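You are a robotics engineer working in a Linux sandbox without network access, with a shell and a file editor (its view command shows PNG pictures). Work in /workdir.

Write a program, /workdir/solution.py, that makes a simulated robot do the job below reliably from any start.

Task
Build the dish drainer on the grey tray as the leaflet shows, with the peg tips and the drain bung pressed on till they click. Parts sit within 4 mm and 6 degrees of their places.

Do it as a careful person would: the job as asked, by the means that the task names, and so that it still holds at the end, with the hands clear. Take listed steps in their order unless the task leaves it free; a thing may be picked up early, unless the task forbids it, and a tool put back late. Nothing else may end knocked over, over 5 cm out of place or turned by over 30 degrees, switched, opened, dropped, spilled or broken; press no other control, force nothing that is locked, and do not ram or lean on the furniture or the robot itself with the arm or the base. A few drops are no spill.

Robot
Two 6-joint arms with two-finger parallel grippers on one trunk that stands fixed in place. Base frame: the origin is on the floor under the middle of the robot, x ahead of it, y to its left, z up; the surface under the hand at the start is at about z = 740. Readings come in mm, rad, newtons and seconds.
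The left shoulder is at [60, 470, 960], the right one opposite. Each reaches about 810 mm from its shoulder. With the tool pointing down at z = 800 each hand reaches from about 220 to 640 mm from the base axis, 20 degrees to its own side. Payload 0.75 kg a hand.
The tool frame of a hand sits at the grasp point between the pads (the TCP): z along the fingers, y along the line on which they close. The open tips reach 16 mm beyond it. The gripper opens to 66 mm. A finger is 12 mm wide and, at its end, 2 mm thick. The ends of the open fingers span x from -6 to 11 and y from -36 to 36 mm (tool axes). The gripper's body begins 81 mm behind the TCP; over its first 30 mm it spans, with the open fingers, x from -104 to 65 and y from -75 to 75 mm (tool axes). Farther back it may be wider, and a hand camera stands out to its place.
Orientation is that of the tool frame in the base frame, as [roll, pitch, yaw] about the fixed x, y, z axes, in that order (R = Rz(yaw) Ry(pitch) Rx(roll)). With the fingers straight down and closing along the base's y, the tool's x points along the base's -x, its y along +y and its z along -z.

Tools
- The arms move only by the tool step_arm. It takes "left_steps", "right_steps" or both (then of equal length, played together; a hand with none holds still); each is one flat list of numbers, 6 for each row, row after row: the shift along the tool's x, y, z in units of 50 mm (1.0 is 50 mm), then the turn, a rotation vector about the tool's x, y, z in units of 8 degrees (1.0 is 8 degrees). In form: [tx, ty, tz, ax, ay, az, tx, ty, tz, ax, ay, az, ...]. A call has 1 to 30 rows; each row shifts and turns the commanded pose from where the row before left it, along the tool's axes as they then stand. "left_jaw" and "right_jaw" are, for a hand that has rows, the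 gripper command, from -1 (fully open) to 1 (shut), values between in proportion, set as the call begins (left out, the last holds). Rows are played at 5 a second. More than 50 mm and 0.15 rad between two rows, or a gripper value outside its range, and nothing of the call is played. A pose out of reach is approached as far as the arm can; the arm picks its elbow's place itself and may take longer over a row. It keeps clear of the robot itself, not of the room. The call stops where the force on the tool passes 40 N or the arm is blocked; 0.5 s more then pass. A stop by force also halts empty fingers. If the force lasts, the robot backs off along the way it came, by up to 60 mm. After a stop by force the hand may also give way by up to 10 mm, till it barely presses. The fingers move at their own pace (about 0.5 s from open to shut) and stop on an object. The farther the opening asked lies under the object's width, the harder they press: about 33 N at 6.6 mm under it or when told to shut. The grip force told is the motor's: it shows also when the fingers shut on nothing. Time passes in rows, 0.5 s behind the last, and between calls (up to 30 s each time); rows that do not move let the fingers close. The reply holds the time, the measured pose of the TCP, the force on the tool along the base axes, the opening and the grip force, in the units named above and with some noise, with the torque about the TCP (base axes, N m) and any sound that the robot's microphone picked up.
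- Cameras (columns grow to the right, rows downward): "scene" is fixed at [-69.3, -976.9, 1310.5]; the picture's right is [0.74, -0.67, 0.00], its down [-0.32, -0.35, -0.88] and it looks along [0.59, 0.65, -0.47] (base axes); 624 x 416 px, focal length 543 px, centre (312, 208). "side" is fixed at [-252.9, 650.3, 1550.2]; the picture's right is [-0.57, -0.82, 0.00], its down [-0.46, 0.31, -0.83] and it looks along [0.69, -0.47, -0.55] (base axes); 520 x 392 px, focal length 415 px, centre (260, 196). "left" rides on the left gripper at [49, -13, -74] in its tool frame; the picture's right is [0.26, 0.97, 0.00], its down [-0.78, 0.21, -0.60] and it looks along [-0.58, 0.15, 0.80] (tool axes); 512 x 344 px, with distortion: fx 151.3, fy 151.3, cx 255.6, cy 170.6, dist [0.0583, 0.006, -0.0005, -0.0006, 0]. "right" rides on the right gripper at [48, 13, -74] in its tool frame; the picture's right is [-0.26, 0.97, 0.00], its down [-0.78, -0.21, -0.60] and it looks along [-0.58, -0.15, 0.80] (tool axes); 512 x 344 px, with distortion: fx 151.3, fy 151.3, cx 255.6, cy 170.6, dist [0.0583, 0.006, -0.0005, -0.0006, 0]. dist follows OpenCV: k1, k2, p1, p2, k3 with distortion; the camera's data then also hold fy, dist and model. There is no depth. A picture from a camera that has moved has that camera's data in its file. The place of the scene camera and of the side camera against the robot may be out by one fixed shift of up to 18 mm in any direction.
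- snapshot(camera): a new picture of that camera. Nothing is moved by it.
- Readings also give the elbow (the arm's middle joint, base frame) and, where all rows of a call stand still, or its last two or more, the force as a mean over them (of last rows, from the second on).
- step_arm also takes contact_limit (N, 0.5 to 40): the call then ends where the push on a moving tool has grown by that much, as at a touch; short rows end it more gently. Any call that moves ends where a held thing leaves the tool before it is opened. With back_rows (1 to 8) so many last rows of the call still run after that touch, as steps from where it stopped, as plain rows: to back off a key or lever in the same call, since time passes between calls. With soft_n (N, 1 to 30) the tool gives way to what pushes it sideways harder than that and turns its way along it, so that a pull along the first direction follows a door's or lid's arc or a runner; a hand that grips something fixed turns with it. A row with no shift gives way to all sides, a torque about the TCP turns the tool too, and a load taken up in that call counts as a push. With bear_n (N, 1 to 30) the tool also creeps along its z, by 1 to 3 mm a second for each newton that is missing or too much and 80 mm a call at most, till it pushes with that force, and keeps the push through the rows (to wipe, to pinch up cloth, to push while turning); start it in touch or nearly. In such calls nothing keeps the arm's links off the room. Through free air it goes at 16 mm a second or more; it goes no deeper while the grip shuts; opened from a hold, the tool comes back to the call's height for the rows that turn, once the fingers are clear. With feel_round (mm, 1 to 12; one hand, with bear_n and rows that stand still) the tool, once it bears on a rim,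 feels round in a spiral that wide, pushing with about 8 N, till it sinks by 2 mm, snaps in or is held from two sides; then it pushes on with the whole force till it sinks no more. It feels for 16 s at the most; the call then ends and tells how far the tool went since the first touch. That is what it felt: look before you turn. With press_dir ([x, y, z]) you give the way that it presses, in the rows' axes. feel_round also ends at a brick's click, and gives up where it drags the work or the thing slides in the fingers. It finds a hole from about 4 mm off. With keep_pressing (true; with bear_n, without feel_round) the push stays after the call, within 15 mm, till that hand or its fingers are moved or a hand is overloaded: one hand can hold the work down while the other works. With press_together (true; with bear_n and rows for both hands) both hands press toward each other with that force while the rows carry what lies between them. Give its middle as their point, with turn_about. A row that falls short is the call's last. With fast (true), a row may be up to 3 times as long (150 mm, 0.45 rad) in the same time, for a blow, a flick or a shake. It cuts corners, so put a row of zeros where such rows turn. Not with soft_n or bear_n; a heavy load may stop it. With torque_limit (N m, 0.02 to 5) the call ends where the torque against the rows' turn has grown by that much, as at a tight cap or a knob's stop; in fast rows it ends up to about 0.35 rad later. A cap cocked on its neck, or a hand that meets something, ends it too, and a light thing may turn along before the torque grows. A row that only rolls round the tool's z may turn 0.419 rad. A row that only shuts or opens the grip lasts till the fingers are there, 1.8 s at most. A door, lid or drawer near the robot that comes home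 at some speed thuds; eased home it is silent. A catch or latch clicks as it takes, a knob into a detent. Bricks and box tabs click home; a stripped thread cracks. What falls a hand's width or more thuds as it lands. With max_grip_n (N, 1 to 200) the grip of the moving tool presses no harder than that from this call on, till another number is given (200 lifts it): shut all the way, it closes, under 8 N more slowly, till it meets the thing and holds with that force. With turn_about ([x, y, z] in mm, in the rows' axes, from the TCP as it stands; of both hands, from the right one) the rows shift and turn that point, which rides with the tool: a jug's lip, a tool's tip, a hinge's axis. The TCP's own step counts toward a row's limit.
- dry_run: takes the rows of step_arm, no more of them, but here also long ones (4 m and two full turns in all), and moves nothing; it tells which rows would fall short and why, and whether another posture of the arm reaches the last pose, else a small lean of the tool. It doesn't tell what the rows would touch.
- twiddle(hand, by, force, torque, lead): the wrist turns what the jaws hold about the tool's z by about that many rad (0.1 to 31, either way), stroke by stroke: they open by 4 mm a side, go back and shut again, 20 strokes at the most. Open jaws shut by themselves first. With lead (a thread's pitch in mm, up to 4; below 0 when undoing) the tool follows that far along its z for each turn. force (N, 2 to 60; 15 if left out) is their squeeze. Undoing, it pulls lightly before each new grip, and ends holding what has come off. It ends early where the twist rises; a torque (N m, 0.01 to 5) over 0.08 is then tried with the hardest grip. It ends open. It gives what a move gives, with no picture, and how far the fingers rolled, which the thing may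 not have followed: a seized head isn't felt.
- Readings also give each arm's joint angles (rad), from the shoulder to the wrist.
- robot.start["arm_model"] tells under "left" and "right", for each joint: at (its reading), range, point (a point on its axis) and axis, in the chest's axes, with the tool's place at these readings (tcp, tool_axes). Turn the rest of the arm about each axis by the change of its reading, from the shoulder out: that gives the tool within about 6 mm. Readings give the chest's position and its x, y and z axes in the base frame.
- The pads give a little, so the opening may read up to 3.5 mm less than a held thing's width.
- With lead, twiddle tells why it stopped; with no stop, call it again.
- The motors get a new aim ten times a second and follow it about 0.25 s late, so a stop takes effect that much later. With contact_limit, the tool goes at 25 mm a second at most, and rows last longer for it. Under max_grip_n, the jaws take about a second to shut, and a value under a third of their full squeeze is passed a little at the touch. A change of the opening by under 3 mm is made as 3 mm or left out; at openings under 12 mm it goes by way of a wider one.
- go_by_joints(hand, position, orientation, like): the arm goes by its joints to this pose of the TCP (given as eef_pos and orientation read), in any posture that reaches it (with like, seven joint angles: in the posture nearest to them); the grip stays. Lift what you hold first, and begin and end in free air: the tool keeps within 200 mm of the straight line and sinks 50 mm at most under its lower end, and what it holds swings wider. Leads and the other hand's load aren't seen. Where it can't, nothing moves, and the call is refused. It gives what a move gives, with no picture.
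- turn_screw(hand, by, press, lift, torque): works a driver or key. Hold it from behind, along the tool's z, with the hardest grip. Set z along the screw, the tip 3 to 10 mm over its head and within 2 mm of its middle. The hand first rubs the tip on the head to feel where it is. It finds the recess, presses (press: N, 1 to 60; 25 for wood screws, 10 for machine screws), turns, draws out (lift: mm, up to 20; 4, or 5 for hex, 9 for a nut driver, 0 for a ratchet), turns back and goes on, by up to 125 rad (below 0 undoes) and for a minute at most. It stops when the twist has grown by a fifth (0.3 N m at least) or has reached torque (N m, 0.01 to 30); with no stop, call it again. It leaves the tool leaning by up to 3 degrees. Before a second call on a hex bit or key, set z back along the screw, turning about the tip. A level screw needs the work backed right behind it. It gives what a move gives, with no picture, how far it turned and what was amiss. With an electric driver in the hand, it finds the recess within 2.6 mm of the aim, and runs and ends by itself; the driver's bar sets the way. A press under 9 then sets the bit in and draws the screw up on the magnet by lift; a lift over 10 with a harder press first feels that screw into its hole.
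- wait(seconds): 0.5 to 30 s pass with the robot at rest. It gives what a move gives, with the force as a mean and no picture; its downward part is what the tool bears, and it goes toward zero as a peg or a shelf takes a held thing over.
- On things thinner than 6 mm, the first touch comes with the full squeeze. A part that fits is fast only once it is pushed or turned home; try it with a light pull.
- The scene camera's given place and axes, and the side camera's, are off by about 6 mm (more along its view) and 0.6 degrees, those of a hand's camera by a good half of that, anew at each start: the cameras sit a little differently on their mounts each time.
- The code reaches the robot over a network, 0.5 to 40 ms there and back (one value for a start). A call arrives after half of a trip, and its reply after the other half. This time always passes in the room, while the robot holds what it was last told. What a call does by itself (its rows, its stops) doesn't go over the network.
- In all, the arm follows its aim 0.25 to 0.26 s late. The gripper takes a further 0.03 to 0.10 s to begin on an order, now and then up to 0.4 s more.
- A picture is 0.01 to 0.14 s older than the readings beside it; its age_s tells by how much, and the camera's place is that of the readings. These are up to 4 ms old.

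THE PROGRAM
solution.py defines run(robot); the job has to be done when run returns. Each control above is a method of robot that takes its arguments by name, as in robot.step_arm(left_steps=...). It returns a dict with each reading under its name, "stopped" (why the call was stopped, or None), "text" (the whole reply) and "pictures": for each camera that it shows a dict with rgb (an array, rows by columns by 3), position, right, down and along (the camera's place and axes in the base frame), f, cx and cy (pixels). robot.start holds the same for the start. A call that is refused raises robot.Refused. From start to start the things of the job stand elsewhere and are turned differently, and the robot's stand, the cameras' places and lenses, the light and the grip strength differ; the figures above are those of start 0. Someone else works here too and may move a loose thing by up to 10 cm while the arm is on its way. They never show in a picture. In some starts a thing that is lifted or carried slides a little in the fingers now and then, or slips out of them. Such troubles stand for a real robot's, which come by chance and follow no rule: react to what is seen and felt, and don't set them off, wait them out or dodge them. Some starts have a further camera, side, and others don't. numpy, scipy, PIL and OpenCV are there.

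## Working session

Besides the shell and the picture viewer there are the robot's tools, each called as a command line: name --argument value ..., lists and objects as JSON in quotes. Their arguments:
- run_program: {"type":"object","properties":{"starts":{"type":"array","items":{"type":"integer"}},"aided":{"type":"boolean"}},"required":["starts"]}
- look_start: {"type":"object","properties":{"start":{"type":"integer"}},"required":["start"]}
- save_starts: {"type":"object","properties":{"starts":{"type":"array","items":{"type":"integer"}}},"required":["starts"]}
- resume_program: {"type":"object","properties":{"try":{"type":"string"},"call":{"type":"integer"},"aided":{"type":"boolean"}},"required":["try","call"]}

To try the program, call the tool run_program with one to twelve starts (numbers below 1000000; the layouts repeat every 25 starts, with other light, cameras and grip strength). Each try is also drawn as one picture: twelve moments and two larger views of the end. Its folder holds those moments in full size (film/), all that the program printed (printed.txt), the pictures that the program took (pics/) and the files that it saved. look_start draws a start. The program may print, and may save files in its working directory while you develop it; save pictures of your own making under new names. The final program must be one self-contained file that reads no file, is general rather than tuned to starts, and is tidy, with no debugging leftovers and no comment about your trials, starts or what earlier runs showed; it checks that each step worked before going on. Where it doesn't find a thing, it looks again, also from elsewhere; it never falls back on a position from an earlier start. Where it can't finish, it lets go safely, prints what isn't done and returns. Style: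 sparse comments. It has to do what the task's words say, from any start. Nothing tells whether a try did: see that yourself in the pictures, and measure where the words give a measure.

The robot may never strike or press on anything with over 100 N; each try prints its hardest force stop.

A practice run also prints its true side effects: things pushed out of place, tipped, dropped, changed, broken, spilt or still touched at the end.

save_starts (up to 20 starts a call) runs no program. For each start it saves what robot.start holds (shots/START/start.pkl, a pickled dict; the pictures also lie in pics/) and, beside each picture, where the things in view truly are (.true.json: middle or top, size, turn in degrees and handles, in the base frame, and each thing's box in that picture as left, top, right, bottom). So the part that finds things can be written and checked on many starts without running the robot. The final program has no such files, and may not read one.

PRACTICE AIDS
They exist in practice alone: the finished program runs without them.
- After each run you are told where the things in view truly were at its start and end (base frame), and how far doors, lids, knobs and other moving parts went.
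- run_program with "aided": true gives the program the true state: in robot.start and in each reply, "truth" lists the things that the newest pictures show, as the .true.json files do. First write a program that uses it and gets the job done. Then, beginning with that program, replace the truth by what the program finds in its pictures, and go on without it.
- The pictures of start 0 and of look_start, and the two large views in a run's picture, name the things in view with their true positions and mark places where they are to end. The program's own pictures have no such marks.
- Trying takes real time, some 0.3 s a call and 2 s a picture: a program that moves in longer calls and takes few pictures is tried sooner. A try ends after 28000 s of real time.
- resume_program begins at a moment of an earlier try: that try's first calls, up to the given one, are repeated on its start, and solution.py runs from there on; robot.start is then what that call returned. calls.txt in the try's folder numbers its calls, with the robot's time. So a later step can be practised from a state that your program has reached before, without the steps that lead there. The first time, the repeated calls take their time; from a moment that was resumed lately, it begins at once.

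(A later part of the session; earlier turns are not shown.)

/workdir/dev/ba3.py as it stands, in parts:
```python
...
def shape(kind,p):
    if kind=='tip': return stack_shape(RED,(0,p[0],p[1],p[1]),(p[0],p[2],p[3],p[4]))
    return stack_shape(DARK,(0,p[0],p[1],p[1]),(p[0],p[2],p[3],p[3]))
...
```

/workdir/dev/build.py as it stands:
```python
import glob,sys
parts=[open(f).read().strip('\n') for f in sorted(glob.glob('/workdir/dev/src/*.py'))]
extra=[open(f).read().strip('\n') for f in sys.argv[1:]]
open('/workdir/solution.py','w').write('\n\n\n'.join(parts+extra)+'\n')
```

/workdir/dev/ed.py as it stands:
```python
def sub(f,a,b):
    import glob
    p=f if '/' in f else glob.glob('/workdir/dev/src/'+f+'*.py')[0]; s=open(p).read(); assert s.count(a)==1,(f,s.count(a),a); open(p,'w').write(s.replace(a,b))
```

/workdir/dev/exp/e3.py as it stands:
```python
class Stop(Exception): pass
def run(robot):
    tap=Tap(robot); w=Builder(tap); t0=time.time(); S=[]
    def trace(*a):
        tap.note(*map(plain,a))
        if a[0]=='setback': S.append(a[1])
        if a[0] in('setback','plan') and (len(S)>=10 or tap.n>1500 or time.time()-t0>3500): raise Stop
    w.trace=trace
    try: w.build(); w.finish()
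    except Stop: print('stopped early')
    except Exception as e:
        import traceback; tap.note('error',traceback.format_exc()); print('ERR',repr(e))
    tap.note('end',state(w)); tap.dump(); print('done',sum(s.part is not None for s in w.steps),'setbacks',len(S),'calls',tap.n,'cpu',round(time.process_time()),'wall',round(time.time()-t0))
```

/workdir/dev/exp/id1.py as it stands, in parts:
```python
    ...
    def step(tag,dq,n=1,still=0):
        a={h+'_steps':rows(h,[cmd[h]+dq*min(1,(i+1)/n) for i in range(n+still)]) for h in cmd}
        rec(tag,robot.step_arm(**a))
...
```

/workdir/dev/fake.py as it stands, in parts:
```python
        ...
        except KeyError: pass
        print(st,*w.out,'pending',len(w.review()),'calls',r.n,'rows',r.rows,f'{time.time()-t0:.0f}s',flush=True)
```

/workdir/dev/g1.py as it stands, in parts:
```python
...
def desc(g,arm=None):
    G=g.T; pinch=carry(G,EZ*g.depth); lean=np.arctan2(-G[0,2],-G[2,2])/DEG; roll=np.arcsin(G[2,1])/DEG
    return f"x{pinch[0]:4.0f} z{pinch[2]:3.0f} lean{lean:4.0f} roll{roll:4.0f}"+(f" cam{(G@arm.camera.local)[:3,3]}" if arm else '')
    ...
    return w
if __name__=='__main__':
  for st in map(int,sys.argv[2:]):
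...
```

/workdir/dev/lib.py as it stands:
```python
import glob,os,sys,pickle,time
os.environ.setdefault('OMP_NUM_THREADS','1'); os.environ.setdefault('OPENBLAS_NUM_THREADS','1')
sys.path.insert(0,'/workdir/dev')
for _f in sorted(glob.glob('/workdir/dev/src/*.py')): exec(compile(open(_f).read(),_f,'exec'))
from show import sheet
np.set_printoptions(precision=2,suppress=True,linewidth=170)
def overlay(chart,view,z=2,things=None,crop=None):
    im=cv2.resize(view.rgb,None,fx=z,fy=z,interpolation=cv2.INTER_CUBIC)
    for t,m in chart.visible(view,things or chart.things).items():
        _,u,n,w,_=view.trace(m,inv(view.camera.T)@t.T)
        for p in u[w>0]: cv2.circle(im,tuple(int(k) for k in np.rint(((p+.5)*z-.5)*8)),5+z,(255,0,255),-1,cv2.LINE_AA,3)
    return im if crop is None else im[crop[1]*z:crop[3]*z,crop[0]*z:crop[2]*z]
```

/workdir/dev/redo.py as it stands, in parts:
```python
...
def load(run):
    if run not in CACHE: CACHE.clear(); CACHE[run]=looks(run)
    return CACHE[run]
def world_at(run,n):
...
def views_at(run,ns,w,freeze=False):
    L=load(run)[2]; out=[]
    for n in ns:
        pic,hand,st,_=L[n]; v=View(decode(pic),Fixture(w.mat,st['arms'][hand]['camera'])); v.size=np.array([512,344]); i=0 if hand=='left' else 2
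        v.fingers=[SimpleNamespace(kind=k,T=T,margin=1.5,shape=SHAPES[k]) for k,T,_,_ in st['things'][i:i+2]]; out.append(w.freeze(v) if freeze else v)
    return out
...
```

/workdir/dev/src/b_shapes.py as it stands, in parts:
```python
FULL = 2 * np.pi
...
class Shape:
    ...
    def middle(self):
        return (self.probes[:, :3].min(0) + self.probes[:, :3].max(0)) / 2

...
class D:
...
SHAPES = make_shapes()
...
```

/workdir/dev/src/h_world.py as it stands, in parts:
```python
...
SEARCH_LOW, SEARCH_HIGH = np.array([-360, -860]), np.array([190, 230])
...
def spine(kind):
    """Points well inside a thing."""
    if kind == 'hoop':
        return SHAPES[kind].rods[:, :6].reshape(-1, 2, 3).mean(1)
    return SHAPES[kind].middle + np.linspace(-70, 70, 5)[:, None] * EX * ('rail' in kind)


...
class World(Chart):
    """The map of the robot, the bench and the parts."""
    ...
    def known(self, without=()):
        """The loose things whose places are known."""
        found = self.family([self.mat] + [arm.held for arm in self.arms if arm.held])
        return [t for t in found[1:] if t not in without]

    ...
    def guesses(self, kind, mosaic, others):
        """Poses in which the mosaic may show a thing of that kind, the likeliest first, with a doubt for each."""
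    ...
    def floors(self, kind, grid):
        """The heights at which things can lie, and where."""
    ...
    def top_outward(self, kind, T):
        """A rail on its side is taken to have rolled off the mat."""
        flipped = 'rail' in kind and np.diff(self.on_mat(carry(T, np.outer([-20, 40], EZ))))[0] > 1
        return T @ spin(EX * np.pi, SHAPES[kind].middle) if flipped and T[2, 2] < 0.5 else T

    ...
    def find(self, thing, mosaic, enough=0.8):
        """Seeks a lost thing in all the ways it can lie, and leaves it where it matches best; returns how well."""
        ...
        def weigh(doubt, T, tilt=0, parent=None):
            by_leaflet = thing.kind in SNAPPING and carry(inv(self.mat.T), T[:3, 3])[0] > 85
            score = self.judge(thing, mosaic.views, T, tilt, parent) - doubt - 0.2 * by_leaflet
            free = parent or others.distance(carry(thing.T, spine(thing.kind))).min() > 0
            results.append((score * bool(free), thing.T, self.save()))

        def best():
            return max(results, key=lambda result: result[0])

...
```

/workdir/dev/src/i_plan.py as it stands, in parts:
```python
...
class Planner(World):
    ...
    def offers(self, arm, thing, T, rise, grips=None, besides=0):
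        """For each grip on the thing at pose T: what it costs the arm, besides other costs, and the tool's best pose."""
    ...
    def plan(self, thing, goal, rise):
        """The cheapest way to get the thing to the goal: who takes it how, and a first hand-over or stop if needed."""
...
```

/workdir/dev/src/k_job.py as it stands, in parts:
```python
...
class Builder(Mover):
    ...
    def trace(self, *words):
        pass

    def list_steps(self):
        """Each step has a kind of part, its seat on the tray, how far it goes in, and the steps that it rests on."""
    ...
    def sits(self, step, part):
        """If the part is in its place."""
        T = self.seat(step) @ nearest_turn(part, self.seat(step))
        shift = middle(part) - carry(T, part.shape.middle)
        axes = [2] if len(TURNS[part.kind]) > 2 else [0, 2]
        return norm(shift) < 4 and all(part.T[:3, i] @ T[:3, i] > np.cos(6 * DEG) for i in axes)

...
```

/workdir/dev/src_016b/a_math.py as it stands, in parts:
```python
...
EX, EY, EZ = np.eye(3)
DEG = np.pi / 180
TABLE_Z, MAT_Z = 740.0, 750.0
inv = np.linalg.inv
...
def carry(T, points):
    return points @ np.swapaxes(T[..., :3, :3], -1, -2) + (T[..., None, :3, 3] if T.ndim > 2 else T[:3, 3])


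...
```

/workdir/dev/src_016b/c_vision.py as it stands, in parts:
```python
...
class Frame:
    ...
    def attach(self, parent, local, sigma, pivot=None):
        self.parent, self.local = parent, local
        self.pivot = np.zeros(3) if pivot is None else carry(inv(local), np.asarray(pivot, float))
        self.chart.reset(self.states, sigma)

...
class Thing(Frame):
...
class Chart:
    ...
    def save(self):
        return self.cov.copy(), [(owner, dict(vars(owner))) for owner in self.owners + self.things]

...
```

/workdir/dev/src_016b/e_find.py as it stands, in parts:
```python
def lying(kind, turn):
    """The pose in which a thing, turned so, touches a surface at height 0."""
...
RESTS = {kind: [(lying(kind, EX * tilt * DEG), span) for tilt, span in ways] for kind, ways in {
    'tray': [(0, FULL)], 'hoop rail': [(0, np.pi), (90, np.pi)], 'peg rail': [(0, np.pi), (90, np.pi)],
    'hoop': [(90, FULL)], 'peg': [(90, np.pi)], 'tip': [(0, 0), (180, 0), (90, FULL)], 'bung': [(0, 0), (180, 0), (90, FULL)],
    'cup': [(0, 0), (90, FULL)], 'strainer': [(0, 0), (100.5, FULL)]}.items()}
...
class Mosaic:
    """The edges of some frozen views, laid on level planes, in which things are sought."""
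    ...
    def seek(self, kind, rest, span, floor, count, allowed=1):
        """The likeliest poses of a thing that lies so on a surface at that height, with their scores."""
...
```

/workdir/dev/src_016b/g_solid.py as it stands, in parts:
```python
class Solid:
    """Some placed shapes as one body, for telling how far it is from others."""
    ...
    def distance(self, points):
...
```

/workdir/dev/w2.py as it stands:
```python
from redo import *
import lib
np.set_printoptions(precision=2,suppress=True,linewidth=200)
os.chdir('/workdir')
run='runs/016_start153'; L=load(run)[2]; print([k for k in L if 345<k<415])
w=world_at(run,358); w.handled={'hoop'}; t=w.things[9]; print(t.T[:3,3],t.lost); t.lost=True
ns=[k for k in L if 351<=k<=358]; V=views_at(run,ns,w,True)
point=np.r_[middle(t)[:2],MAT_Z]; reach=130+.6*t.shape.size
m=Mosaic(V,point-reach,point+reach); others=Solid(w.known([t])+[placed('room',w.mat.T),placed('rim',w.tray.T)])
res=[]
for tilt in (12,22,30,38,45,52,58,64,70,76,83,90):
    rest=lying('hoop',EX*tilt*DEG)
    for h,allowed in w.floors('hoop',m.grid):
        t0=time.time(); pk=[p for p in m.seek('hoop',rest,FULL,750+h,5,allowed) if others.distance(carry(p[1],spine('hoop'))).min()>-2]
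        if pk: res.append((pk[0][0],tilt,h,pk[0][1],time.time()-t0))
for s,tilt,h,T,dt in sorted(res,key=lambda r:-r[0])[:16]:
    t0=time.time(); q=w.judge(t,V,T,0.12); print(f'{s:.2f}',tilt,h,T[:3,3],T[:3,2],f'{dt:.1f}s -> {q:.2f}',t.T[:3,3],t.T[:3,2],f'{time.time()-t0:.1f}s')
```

View /workdir/dev/v/a.png

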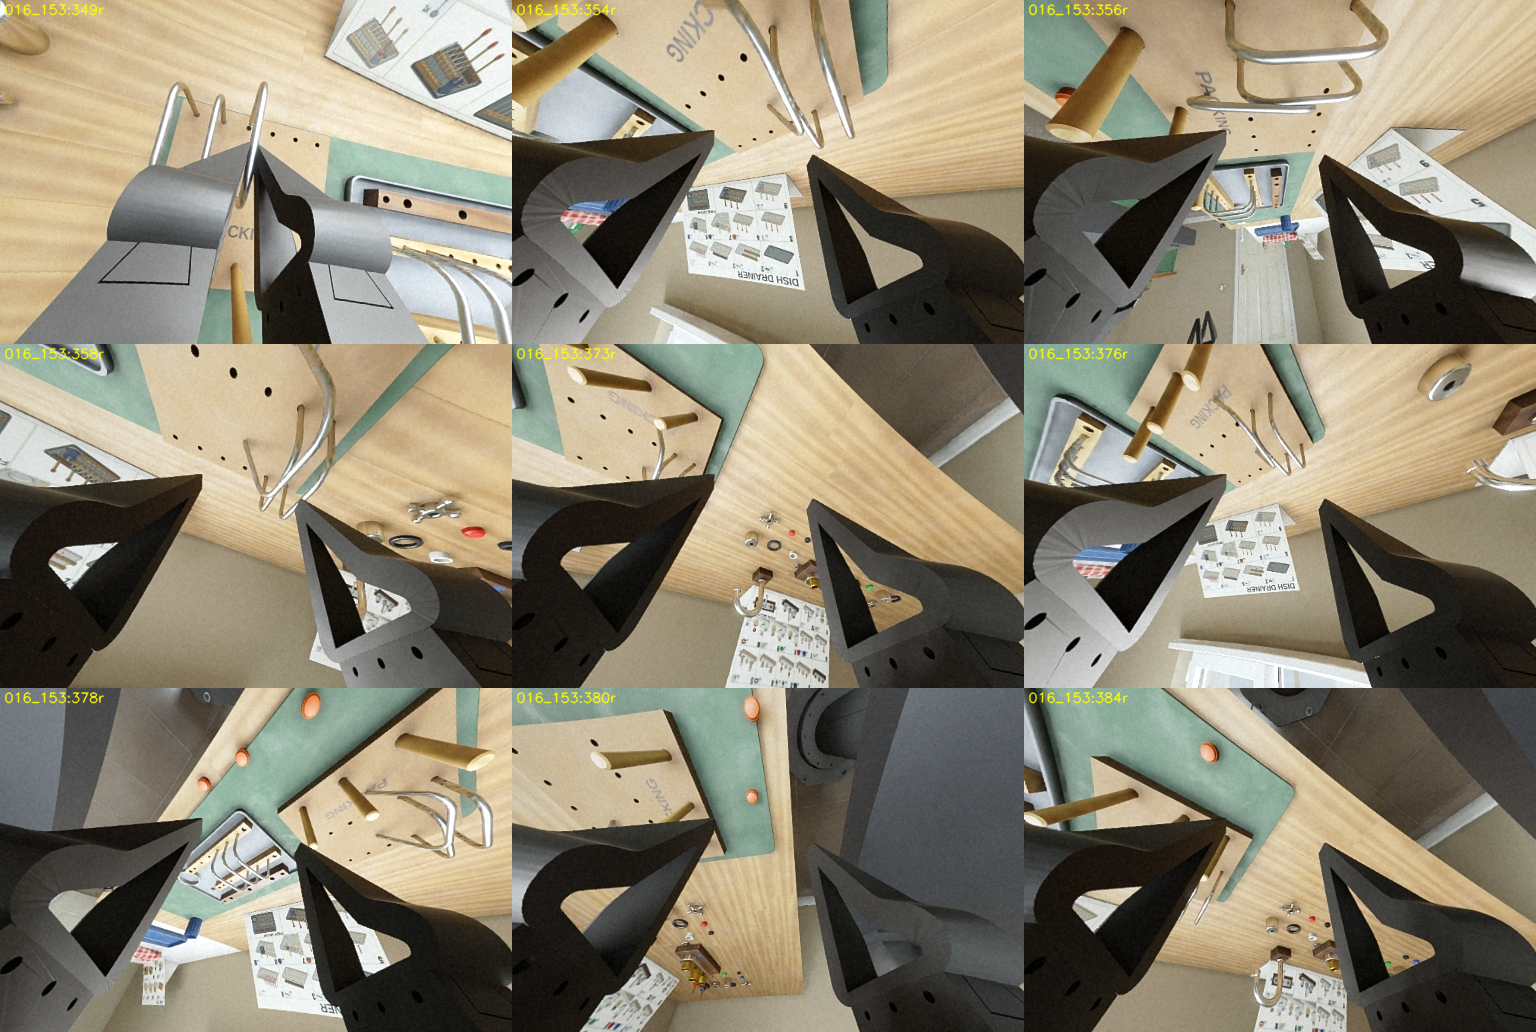

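```bash
cd /workdir/dev; sed -i 's/if 351<=k<=358\]/if 351<=k<=int(sys.argv[1])]/' w2.py; python w2.py 384; python w2.py 405
```

```text
[349, 354, 356, 358, 361, 363, 365, 367, 369, 371, 373, 376, 378, 380, 382, 384, 386, 388, 391, 393, 395, 397, 399, 401, 403, 405, 408, 410, 412, 414]
[557.28  58.46 835.73] True
0.66 22 0 [563.34 160.46 750.22] [ 0.   -0.37  0.93] 0.2s -> 0.23 [559.32 160.22 752.1 ] [ 0.08 -0.42  0.9 ] 0.1s
0.65 22 22 [525.84 137.96 772.22] [ 0.   -0.37  0.93] 0.2s -> 0.34 [530.53 147.27 773.5 ] [ 0.05 -0.46  0.89] 0.2s
0.55 12 0 [568.34 148.03 750.07] [ 0.   -0.21  0.98] 0.2s -> 0.16 [565.79 149.44 749.18] [ 0.01 -0.27  0.96] 0.1s
0.55 30 22 [530.84  60.78 772.4 ] [0.   0.5  0.87] 0.6s -> 1.10 [519.8   56.56 774.16] [0.06 0.52 0.85] 0.1s
0.50 12 22 [532.57 127.99 772.07] [ 0.02 -0.21  0.98] 0.3s -> 0.40 [540.61 134.99 772.88] [-0.06 -0.27  0.96] 0.2s
0.49 38 22 [547.37  48.14 772.64] [-0.04  0.61  0.79] 0.2s -> 0.35 [544.71  48.21 773.91] [0.05 0.63 0.78] 0.1s
0.47 45 22 [565.05  66.52 772.88] [-0.04  0.71  0.71] 0.1s -> 0.17 [567.33  68.35 771.35] [-0.09  0.64  0.76] 0.1s
0.47 38 0 [565.84  68.09 750.64] [0.   0.62 0.79] 0.1s -> 0.24 [567.27  67.1  749.97] [-0.    0.59  0.8 ] 0.1s
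0.46 30 0 [558.34 138.56 750.4 ] [ 0.   -0.5   0.87] 0.2s -> 0.36 [561.35 138.33 753.43] [-0.03 -0.54  0.84] 0.1s
0.43 52 22 [553.34 164.04 773.15] [ 0.   -0.79  0.62] 0.1s -> 0.35 [558.41 161.08 775.  ] [-0.01 -0.78  0.62] 0.1s
0.42 22 -10.0 [548.34 177.96 740.22] [ 0.   -0.37  0.93] 0.2s -> 0.29 [542.93 173.26 737.23] [ 0.06 -0.31  0.95] 0.1s
0.42 12 -10.0 [543.34 163.03 740.07] [ 0.   -0.21  0.98] 0.3s -> 0.29 [540.49 161.95 740.24] [ 0.03 -0.19  0.98] 0.1s
0.36 52 -10.0 [549.55 223.84 741.15] [-0.09 -0.78  0.62] 0.4s -> 0.20 [545.88 223.56 741.99] [-0.05 -0.83  0.55] 0.1s
0.36 52 0 [470.21  -7.83 751.15] [-0.79  0.    0.62] 0.1s -> 0.19 [471.61  -8.83 746.61] [-0.71  0.01  0.71] 0.1s
0.35 45 0 [441.47  62.54 750.88] [-0.71  0.05  0.71] 0.1s -> 0.21 [434.55  69.59 749.3 ] [-0.66  0.1   0.75] 0.1s
0.35 30 -10.0 [590.96 180.44 740.4 ] [-0.12 -0.49  0.87] 0.5s -> 0.25 [586.28 179.76 741.44] [-0.01 -0.52  0.85] 0.1s
[349, 354, 356, 358, 361, 363, 365, 367, 369, 371, 373, 376, 378, 380, 382, 384, 386, 388, 391, 393, 395, 397, 399, 401, 403, 405, 408, 410, 412, 414]
[557.28  58.46 835.73] True
0.65 22 22 [523.34 137.96 772.22] [ 0.   -0.37  0.93] 0.3s -> 0.30 [528.7  145.49 775.61] [-0.08 -0.52  0.85] 0.2s
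0.65 22 0 [565.84 160.46 750.22] [ 0.   -0.37  0.93] 0.3s -> 0.22 [563.29 163.19 750.67] [ 0.02 -0.43  0.9 ] 0.1s
0.55 12 0 [568.34 148.03 750.07] [ 0.   -0.21  0.98] 0.3s -> 0.18 [564.24 148.04 749.36] [ 0.04 -0.26  0.97] 0.2s
0.55 30 22 [530.84  60.78 772.4 ] [0.   0.5  0.87] 0.6s -> 0.81 [519.78  54.68 771.28] [0.07 0.54 0.84] 0.2s
0.50 12 22 [532.57 127.99 772.07] [ 0.02 -0.21  0.98] 0.5s -> 0.41 [539.37 137.85 773.35] [-0.04 -0.31  0.95] 0.2s
0.49 38 22 [547.37  48.14 772.64] [-0.04  0.61  0.79] 0.3s -> 0.36 [545.61  50.72 772.31] [0.04 0.59 0.8 ] 0.2s
0.47 45 22 [565.05  66.52 772.88] [-0.04  0.71  0.71] 0.1s -> 0.18 [567.7   66.6  772.55] [-0.08  0.66  0.74] 0.2s
0.46 38 0 [565.84  68.09 750.64] [0.   0.62 0.79] 0.1s -> 0.23 [567.21  67.21 749.84] [-0.    0.59  0.81] 0.2s
0.44 30 0 [565.84  80.78 750.4 ] [0.   0.5  0.87] 0.3s -> 0.25 [561.73  81.22 750.56] [0.06 0.46 0.89] 0.2s
0.42 22 -10.0 [548.34 177.96 740.22] [ 0.   -0.37  0.93] 0.3s -> 0.28 [538.74 166.34 738.52] [ 0.14 -0.24  0.96] 0.1s
0.42 12 -10.0 [543.34 163.03 740.07] [ 0.   -0.21  0.98] 0.6s -> 0.28 [540.49 161.86 740.24] [ 0.03 -0.19  0.98] 0.1s
0.41 52 22 [553.34 164.04 773.15] [ 0.   -0.79  0.62] 0.2s -> 0.33 [558.04 163.97 778.9 ] [-0.   -0.84  0.54] 0.1s
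0.36 45 0 [554.19  83.77 750.88] [0.27 0.65 0.71] 0.1s -> 0.23 [555.64  81.09 747.41] [0.16 0.67 0.72] 0.1s
0.35 52 0 [467.51  -4.04 751.15] [-0.78  0.09  0.62] 0.1s -> 0.19 [464.09  -9.21 744.66] [-0.61  0.17  0.77] 0.1s
0.35 30 -10.0 [590.96 180.44 740.4 ] [-0.12 -0.49  0.87] 0.6s -> 0.25 [585.05 180.58 741.3 ] [ 0.01 -0.53  0.85] 0.1s
0.34 52 -10.0 [549.55 223.84 741.15] [-0.09 -0.78  0.62] 0.5s -> 0.20 [547.61 223.24 742.07] [-0.1  -0.82  0.56] 0.1s
```

```bash
cd /workdir/dev; cat > e42.py <<'E'
from ed import sub
sub('e_',"SNAPPING = ('tip', 'bung')\n","PROPPED = {'hoop': [(lying('hoop', EX * tilt * DEG), FULL) for tilt in (12, 22, 30, 38, 45, 52, 58, 64, 70, 76, 83)],\n           'peg': [(lying('peg', EX * tilt * DEG), FULL) for tilt in (62, 68, 74, 80, 85)]}\nSNAPPING = ('tip', 'bung')\n")
sub('h_',"""        \"\"\"Poses in which the mosaic may show a thing of that kind, the likeliest first, with a doubt for each.\"\"\"
        if kind not in mosaic.guesses:
            mosaic.guesses[kind] = [
                [(score, 0.08 * (number > 0) + 0.04 * (height > 0), self.top_outward(kind, T))
                 for score, T in mosaic.seek(kind, rest, span, self.mat.T[2, 3] + height, 10, allowed) if score > 0]
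                for number, (rest, span) in enumerate(RESTS[kind]) for height, allowed in self.floors(kind, mosaic.grid)]
        ranked = []
        for peaks in mosaic.guesses[kind]:
            free = [peak for peak in peaks if others.distance(carry(peak[2], spine(kind))).min() > 2]
""","""        \"\"\"Poses in which the mosaic may show a thing of that kind, the likeliest first, with a doubt for each.\"\"\"
        if (kind, propped) not in mosaic.guesses:
            mosaic.guesses[kind, propped] = [
                [(score, 0.08 * (number > 0 or propped) + 0.04 * (height > 0), self.top_outward(kind, T))
                 for score, T in mosaic.seek(kind, rest, span, self.mat.T[2, 3] + height, 10, allowed) if score > 0]
                for number, (rest, span) in enumerate((PROPPED if propped else RESTS)[kind]) for height, allowed in self.floors(kind, mosaic.grid)]
        ranked = []
        for peaks in mosaic.guesses[kind, propped]:
            free = [peak for peak in peaks if others.distance(carry(peak[2], spine(kind))).min() > 2 - 4 * propped]
""")
sub('h_',"    def guesses(self, kind, mosaic, others):","    def guesses(self, kind, mosaic, others, propped=False):")
sub('h_',"""        places = []
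        for _, T, _ in sorted(results""","""        for guess in self.guesses(thing.kind, mosaic, others, True)[:40] if thing.kind in PROPPED and best()[0] < 0.9 else ():
            weigh(*guess, 0.12)
        places = []
        for _, T, _ in sorted(results""")
sub('j_',"point, reach = np.r_[middle(thing)[:2], MAT_Z], 130","point, reach = np.r_[middle(thing)[:2], MAT_Z + 55 * (thing.kind in PROPPED)], 130")
sub('k_',"not self.sits(step, t), t.parent is self.holder, self.failures[t]","not self.sits(step, t), self.failures[t] > 3, t.parent is self.holder, self.failures[t]")
E
python e42.py; cat > w3.py <<'E'
from redo import *
from g1 import desc
np.set_printoptions(precision=2,suppress=True,linewidth=200)
os.chdir('/workdir')
def go(run,n,i,a,b,step,wide=False):
    L=load(run)[2]; w=world_at(run,n); w.handled={'hoop','peg'}; t=w.things[i]; t.lost=True
    for arm in w.arms: arm.held=None
    t.attach(w.mat,inv(w.mat.T)@t.T,[1]*6)
    V=views_at(run,[k for k in L if a<=k<=b],w,True); point=np.r_[middle(t)[:2],MAT_Z]; reach=130+.6*t.shape.size
    m=Mosaic(V,w.mat.T[:2,3]+SEARCH_LOW,w.mat.T[:2,3]+SEARCH_HIGH) if wide else Mosaic(V,point-reach,point+reach)
    t0=time.time(); q=w.find(t,m); print(run,len(V),f'{q:.2f}',t.T[:3,3],t.T[:3,2],f'{time.time()-t0:.0f}s'); t.lost=False
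    S=w.list_steps()[step]; t0=time.time(); p=w.plan(t,w.tray.T@S.seat,34)
    print('  plan',p and (round(p.cost),p.arm.hand,desc(p.grip),hasattr(p,'passing') and desc(p.passing.grip),hasattr(p,'stop')),f'{time.time()-t0:.0f}s',[round(w.offers(a,t,t.T,30)[0].min()) for a in w.arms])
if __name__=='__main__':
    go('runs/016_start153',358,9,351,384,6); go('runs/016_start153',358,9,351,405,6,True); go('runs/016_start163',828,11,820,824,8); go('runs/016_start168',496,11,490,496,8)
E
python w3.py
```

```text
runs/016_start153 15 0.60 [522.34  52.14 755.36] [0.02 0.49 0.87] 19s
  plan (13, 'left', 'x  18 z 88 lean  37 roll -40', 'x   0 z 88 lean -19 roll  40', False) 3s [1, 1000]
runs/016_start153 25 0.64 [ 359.22 -187.91  753.13] [0.06 0.02 1.  ] 54s
  plan (2, 'right', 'x   9 z 88 lean  -9 roll -20', False, False) 4s [3, 0]
runs/016_start163 3 0.91 [ 242.58 -217.05  778.76] [ 1.   -0.09  0.04] 1s
  plan None 3s [1000, 1000]
runs/016_start168 3 0.98 [345.96   9.95 756.16] [0.71 0.7  0.  ] 1s
  plan (14, 'left', 'x -18 z 88 lean -63 roll  90', 'x  18 z 88 lean  -0 roll -20', False) 3s [7, 1000]
```

```bash
cd /workdir/dev; cat > w4.py <<'E'
from w3 import *
J=World.judge
def judge(w,t,V,T,tilt=0,parent=None):
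    q=J(w,t,V,T,tilt,parent); o=Solid(w.known([t]))
    if q>.45: print(f'   {q:.2f}',tilt,T[:3,3],T[:3,2],'->',t.T[:3,3],t.T[:3,2],o.distance(carry(t.T,spine(t.kind))).min().round(1))
    return q
World.judge=judge
go('runs/016_start153',358,9,351,384,6); go('runs/016_start153',358,9,351,405,6,True)
E
python w4.py
```

```text
   0.75 0.12 [534.63  60.82 773.38] [-0.03  0.5   0.87] -> [523.62  57.18 773.95] [0.01 0.53 0.85] -1.3
   0.74 0.12 [519.5   73.95 773.2 ] [0.03 0.37 0.93] -> [520.08  59.31 777.57] [0.06 0.53 0.85] -2.5
   0.50 0.12 [537.18 137.9  773.2 ] [-0.03 -0.37  0.93] -> [539.48 146.7  774.7 ] [-0.07 -0.49  0.87] 9.0
   0.49 0.12 [533.34  81.32 751.04] [0.   0.21 0.98] -> [527.69  76.19 755.76] [0.   0.36 0.93] 4.6
   0.49 0.12 [538.34  50.59 773.61] [0.   0.62 0.79] -> [530.88  59.09 767.51] [0.   0.53 0.85] 2.1
   0.68 0.12 [523.34  50.78 751.38] [0.   0.5  0.87] -> [522.34  52.14 755.36] [0.02 0.49 0.87] 3.0
   0.56 0.12 [540.84  71.39 773.2 ] [0.   0.37 0.93] -> [537.81  72.11 768.39] [-0.11  0.35  0.93] 2.5
   0.46 0.12 [532.55  36.52 773.86] [-0.04  0.71  0.71] -> [518.78  41.72 779.01] [0.05 0.72 0.69] 6.2
   0.82 0.12 [553.34  81.32 751.04] [0.   0.21 0.98] -> [553.17  76.8  755.46] [0.08 0.26 0.96] -0.3
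   0.46 0.12 [558.34  63.89 751.2 ] [0.   0.37 0.93] -> [553.42  66.7  752.71] [0.03 0.46 0.89] 3.3
   0.45 0.12 [542.57 158.75 773.61] [ 0.02 -0.62  0.79] -> [540.39 156.56 774.37] [-0.01 -0.63  0.78] 3.2
   0.46 0.12 [529.11  91.36 773.04] [-0.02  0.21  0.98] -> [537.34  80.71 775.45] [-0.14  0.35  0.93] 10.5
   0.65 0.2 [522.34  52.14 755.36] [0.02 0.49 0.87] -> [520.39  56.4  766.69] [0.06 0.52 0.85] -0.8
   0.73 0.2 [537.81  72.11 768.39] [-0.11  0.35  0.93] -> [520.98  56.27 769.92] [0.06 0.53 0.85] -1.4
runs/016_start153 15 0.60 [522.34  52.14 755.36] [0.02 0.49 0.87] 20s
  plan (13, 'left', 'x  18 z 88 lean  37 roll -40', 'x   0 z 88 lean -19 roll  40', False) 3s [1, 1000]
   0.67 0.12 [259.6   31.76 741.04] [0.21 0.   0.98] -> [265.48  33.75 739.53] [ 0.11 -0.03  0.99] 42.3
   0.50 0.12 [244.69  33.59 741.2 ] [0.37 0.02 0.93] -> [243.94  32.29 740.5 ] [0.35 0.01 0.94] 45.4
   0.46 0.12 [234.06  26.76 741.38] [0.5  0.   0.87] -> [236.16  26.24 739.79] [ 0.43 -0.01  0.9 ] 43.2
   0.64 0.12 [259.6   11.76 741.04] [0.21 0.   0.98] -> [271.16  13.14 739.54] [0.11 0.01 0.99] 29.4
   0.51 0.12 [ 266.56 -720.74  741.38] [0.5  0.   0.87] -> [ 262.86 -720.71  743.53] [0.53 0.01 0.85] 7.6
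   0.48 0.12 [ 274.06 -705.74  751.38] [0.5  0.   0.87] -> [ 274.18 -708.96  751.68] [0.53 0.04 0.85] 24.6
   0.73 0.12 [ 352.1  -185.74  756.04] [0.21 0.   0.98] -> [ 359.3  -186.77  754.18] [0.06 0.01 1.  ] 20.1
   0.74 0.2 [ 359.3  -186.77  754.18] [0.06 0.01 1.  ] -> [ 359.22 -187.91  753.13] [0.06 0.02 1.  ] 20.2
   0.71 0.2 [265.48  33.75 739.53] [ 0.11 -0.03  0.99] -> [265.54  36.26 737.55] [ 0.1  -0.07  0.99] 41.3
   0.61 0.2 [271.16  13.14 739.54] [0.11 0.01 0.99] -> [271.64  16.61 739.73] [ 0.1  -0.04  0.99] 30.1
runs/016_start153 25 0.64 [ 359.22 -187.91  753.13] [0.06 0.02 1.  ] 51s
  plan (2, 'right', 'x   9 z 88 lean  -9 roll -20', False, False) 4s [3, 0]
```

```bash
cd /workdir/dev; cat > e43.py <<'E'
from ed import sub
sub('h_',"""    if kind == 'hoop':
        return SHAPES[kind].rods[:, :6].reshape(-1, 2, 3).mean(1)
    return SHAPES[kind].middle + np.linspace(-70, 70, 5)[:, None] * EX * ('rail' in kind)
""","""    if kind == 'hoop':
        return np.array([(0, 0, D.hoop_z)] + [(x, 0, z) for x in (-D.hoop_w, D.hoop_w) for z in (28, 45, 62)])
    return SHAPES[kind].middle + np.linspace(-70, 70, 5)[:, None] * EX * ('rail' in kind)


def clearance(others, kind, T):
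    \"\"\"How far the inside of a thing at that pose is from the others; a hoop's wire may cross something at one point.\"\"\"
    return np.sort(others.distance(carry(T, spine(kind))))[int(kind == 'hoop')]


def held_up(others, kind, T):
    \"\"\"If a slender thing touches something else with more than its foot.\"\"\"
    probes = SHAPES[kind].probes[SHAPES[kind].probes[:, 2] > 17]
    return (others.distance(carry(T, probes[:, :3])) - probes[:, 3]).min() < 5
""")
sub('h_',"if others.distance(carry(peak[2], spine(kind))).min() > 2 - 4 * propped]","if clearance(others, kind, peak[2]) > 2 - 2 * propped]")
sub('h_',"""            free = parent or others.distance(carry(thing.T, spine(thing.kind))).min() > 0
            results.append((score * bool(free), thing.T, self.save()))
""","""            afloat = thing.kind in PROPPED and tilt > 0.1 and not held_up(others, thing.kind, thing.T)
            free = parent or clearance(others, thing.kind, thing.T) > 0 and not afloat
            results.append((score * bool(free), thing.T, self.save()))
""")
sub('i_',"(14.8, bar[:3] + bends + legs, (-90, 90), range(-45, 46, 15))) for","(14.8, bar[:3] + bends + legs + shins, (-90, 90), range(-45, 46, 15)),\n        (12, bar[:3], (-110, -70, 70, 110), (-30, 0, 30))) for")
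sub('i_',"    legs = [((48 * side, 0, 56), EZ, 6, 1.5) for side in (1, -1)]\n","    legs, shins = ([((48 * side, 0, z), EZ, 6, cost) for side in (1, -1)] for z, cost in ((56, 1.5), (25, 3)))\n")
E
python e43.py; python w3.py
```

```text
runs/016_start153 15 1.01 [519.82  56.72 774.1 ] [0.06 0.52 0.85] 18s
  plan (11, 'left', 'x  18 z 88 lean  53 roll -40', 'x  18 z 88 lean  -0 roll -20', False) 3s [0, 8]
runs/016_start153 25 0.63 [ 359.22 -189.14  753.14] [0.06 0.05 1.  ] 59s
  plan (2, 'right', 'x   9 z 88 lean  -9 roll -20', False, False) 5s [2, 0]
runs/016_start163 3 0.91 [ 242.58 -217.05  778.76] [ 1.   -0.09  0.04] 1s
  plan (28, 'right', 'x   0 z 88 lean-180 roll -70', 'x  48 z 56 lean  45 roll   0', False) 4s [1000, 11]
runs/016_start168 3 0.98 [345.96   9.95 756.16] [0.71 0.7  0.  ] 1s
  plan (14, 'left', 'x -18 z 88 lean -63 roll  90', 'x  18 z 88 lean  -0 roll -20', False) 3s [7, 1000]
```

```bash
cd /workdir/dev; cat > e44.py <<'E'
from ed import sub
sub('h_',"""def held_up(others, kind, T):""","""def held_up(others, kind, T, slack=0):""")
sub('h_',"    return (others.distance(carry(T, probes[:, :3])) - probes[:, 3]).min() < 5\n","    return (others.distance(carry(T, probes[:, :3])) - probes[:, 3] - probes[:, 2] / 14).min() < slack\n")
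sub('h_',"if clearance(others, kind, peak[2]) > 2 - 2 * propped]","if clearance(others, kind, peak[2]) > 2 - 2 * propped\n                    and (not propped or held_up(others, kind, peak[2], 4))]")
sub('h_',"""        for i, guess in enumerate(self.guesses(thing.kind, mosaic, others)[:10]):""","""        for T in [owner.T @ local for kind, owner, local in self.sockets if kind == thing.kind]:
            if clearance(others, thing.kind, T) > 0:
                weigh(0.05, T, 0.03)
        for i, guess in enumerate(self.guesses(thing.kind, mosaic, others)[:10]):""")
sub('h_',"self.robot, self.arms, self.handled, self.clicks = robot, [], set(), 0","self.robot, self.arms, self.sockets, self.handled, self.clicks = robot, [], [], set(), 0")
sub('h_',"                Thing(self, kind, self.holder, T, [0.5, 0.5, 0.2, 0.01, 0.01, 0.005])\n","                Thing(self, kind, self.holder, T, [0.5, 0.5, 0.2, 0.01, 0.01, 0.005])\n                self.sockets.append((kind, self.holder, T))\n")
sub('k_',"        self.trace('surveyed')\n","        self.sockets += [(step.kind, self.tray, step.seat) for step in self.steps if step.kind in PROPPED]\n        self.trace('surveyed')\n")
E
python e44.py; python w3.py
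```

```text
runs/016_start153 15 0.75 [520.01  55.07 770.98] [0.07 0.54 0.84] 19s
  plan (11, 'left', 'x  18 z 88 lean  53 roll -40', 'x  18 z 88 lean  -0 roll -20', False) 3s [0, 12]
runs/016_start153 25 0.97 [519.87  56.63 774.13] [0.06 0.52 0.85] 49s
  plan (11, 'left', 'x  18 z 88 lean  53 roll -40', 'x  18 z 88 lean  -0 roll -20', False) 3s [0, 8]
runs/016_start163 3 0.91 [ 242.58 -217.05  778.76] [ 1.   -0.09  0.04] 2s
  plan (28, 'right', 'x   0 z 88 lean-180 roll -70', 'x  48 z 56 lean  45 roll   0', False) 4s [1000, 11]
runs/016_start168 3 0.98 [345.96   9.95 756.16] [0.71 0.7  0.  ] 1s
  plan (14, 'left', 'x -18 z 88 lean -63 roll  90', 'x  18 z 88 lean  -0 roll -20', False) 3s [7, 1000]
```

```bash
cd /workdir/dev; (python fake.py 1 8 & python fake.py 18 21; wait); cd ..; python dev/build.py dev/exp/log.py dev/exp/e3.py; cp -r dev/src dev/src_017
```

```text
18 hr:R0 hr:R0 pr:R0 h:R4/0.14 h:R5/0.22 h:R6/0.22 h:L>10 h:R3/0.22 h:L>10 h:R3/0.22 h:L>10 h:R3/0.22 p:R0 p:R1 p:R3 t:R3 (3.8) t:R7 (2.5) t:R5 (4.0) b:R1 (3.5) c:R0 s:R0 pending 0 calls 478 rows 2081 58s
1 hr:R0 hr:R0 pr:R1 h:L>13 h:R6/0.12 h:L>14 h:R10/0.15 h:L>13 h:R7/0.25 h:L>13 h:R6/0.25 h:L>13 h:R6/0.25 h:L>11 h:R3/0.18 p:R1 p:R3 p:L3 t:R7 (8.9) t:L_6@328,23,0 t:R2 (1.9) t:L4 (4.2) b:R2 (5.3) c:R0 s:R0 pending 0 calls 547 rows 2775 86s
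21 hr:R1 hr:R6 pr:R2 h:L4/0.14 h:L5/0.14 h:L6/0.14 h:L>11 h:R4/0.23 h:L>11 h:R3/0.23 h:L>10 h:R3/0.23 p:R3 p:R5 p:L>6 p:R2 t:R7 (3.9) t:L_8@347,85,0 t:R3 (5.8) t:L_8@347,85,0 t:R3 (6.8) b:R1 (6.2) c:R0 s:R0 pending 0 calls 531 rows 2389 90s
8 hr:R1 hr:R0 pr:R2 h:L5/0.14 h:L5/0.14 h:L7/0.14 h:L>11 h:R4/0.22 h:L>12 h:R4/0.22 h:L>10 h:R3/0.26 p:R2 p:R4 p:L>6 p:R2 t:R3 (3.6) t:L_8@341,80,0 t:R3 (4.2) t:L_7@341,80,0 t:R3 (14.0) b:R1 (6.0) c:R0 s:R0 pending 0 calls 523 rows 2236 87s
```

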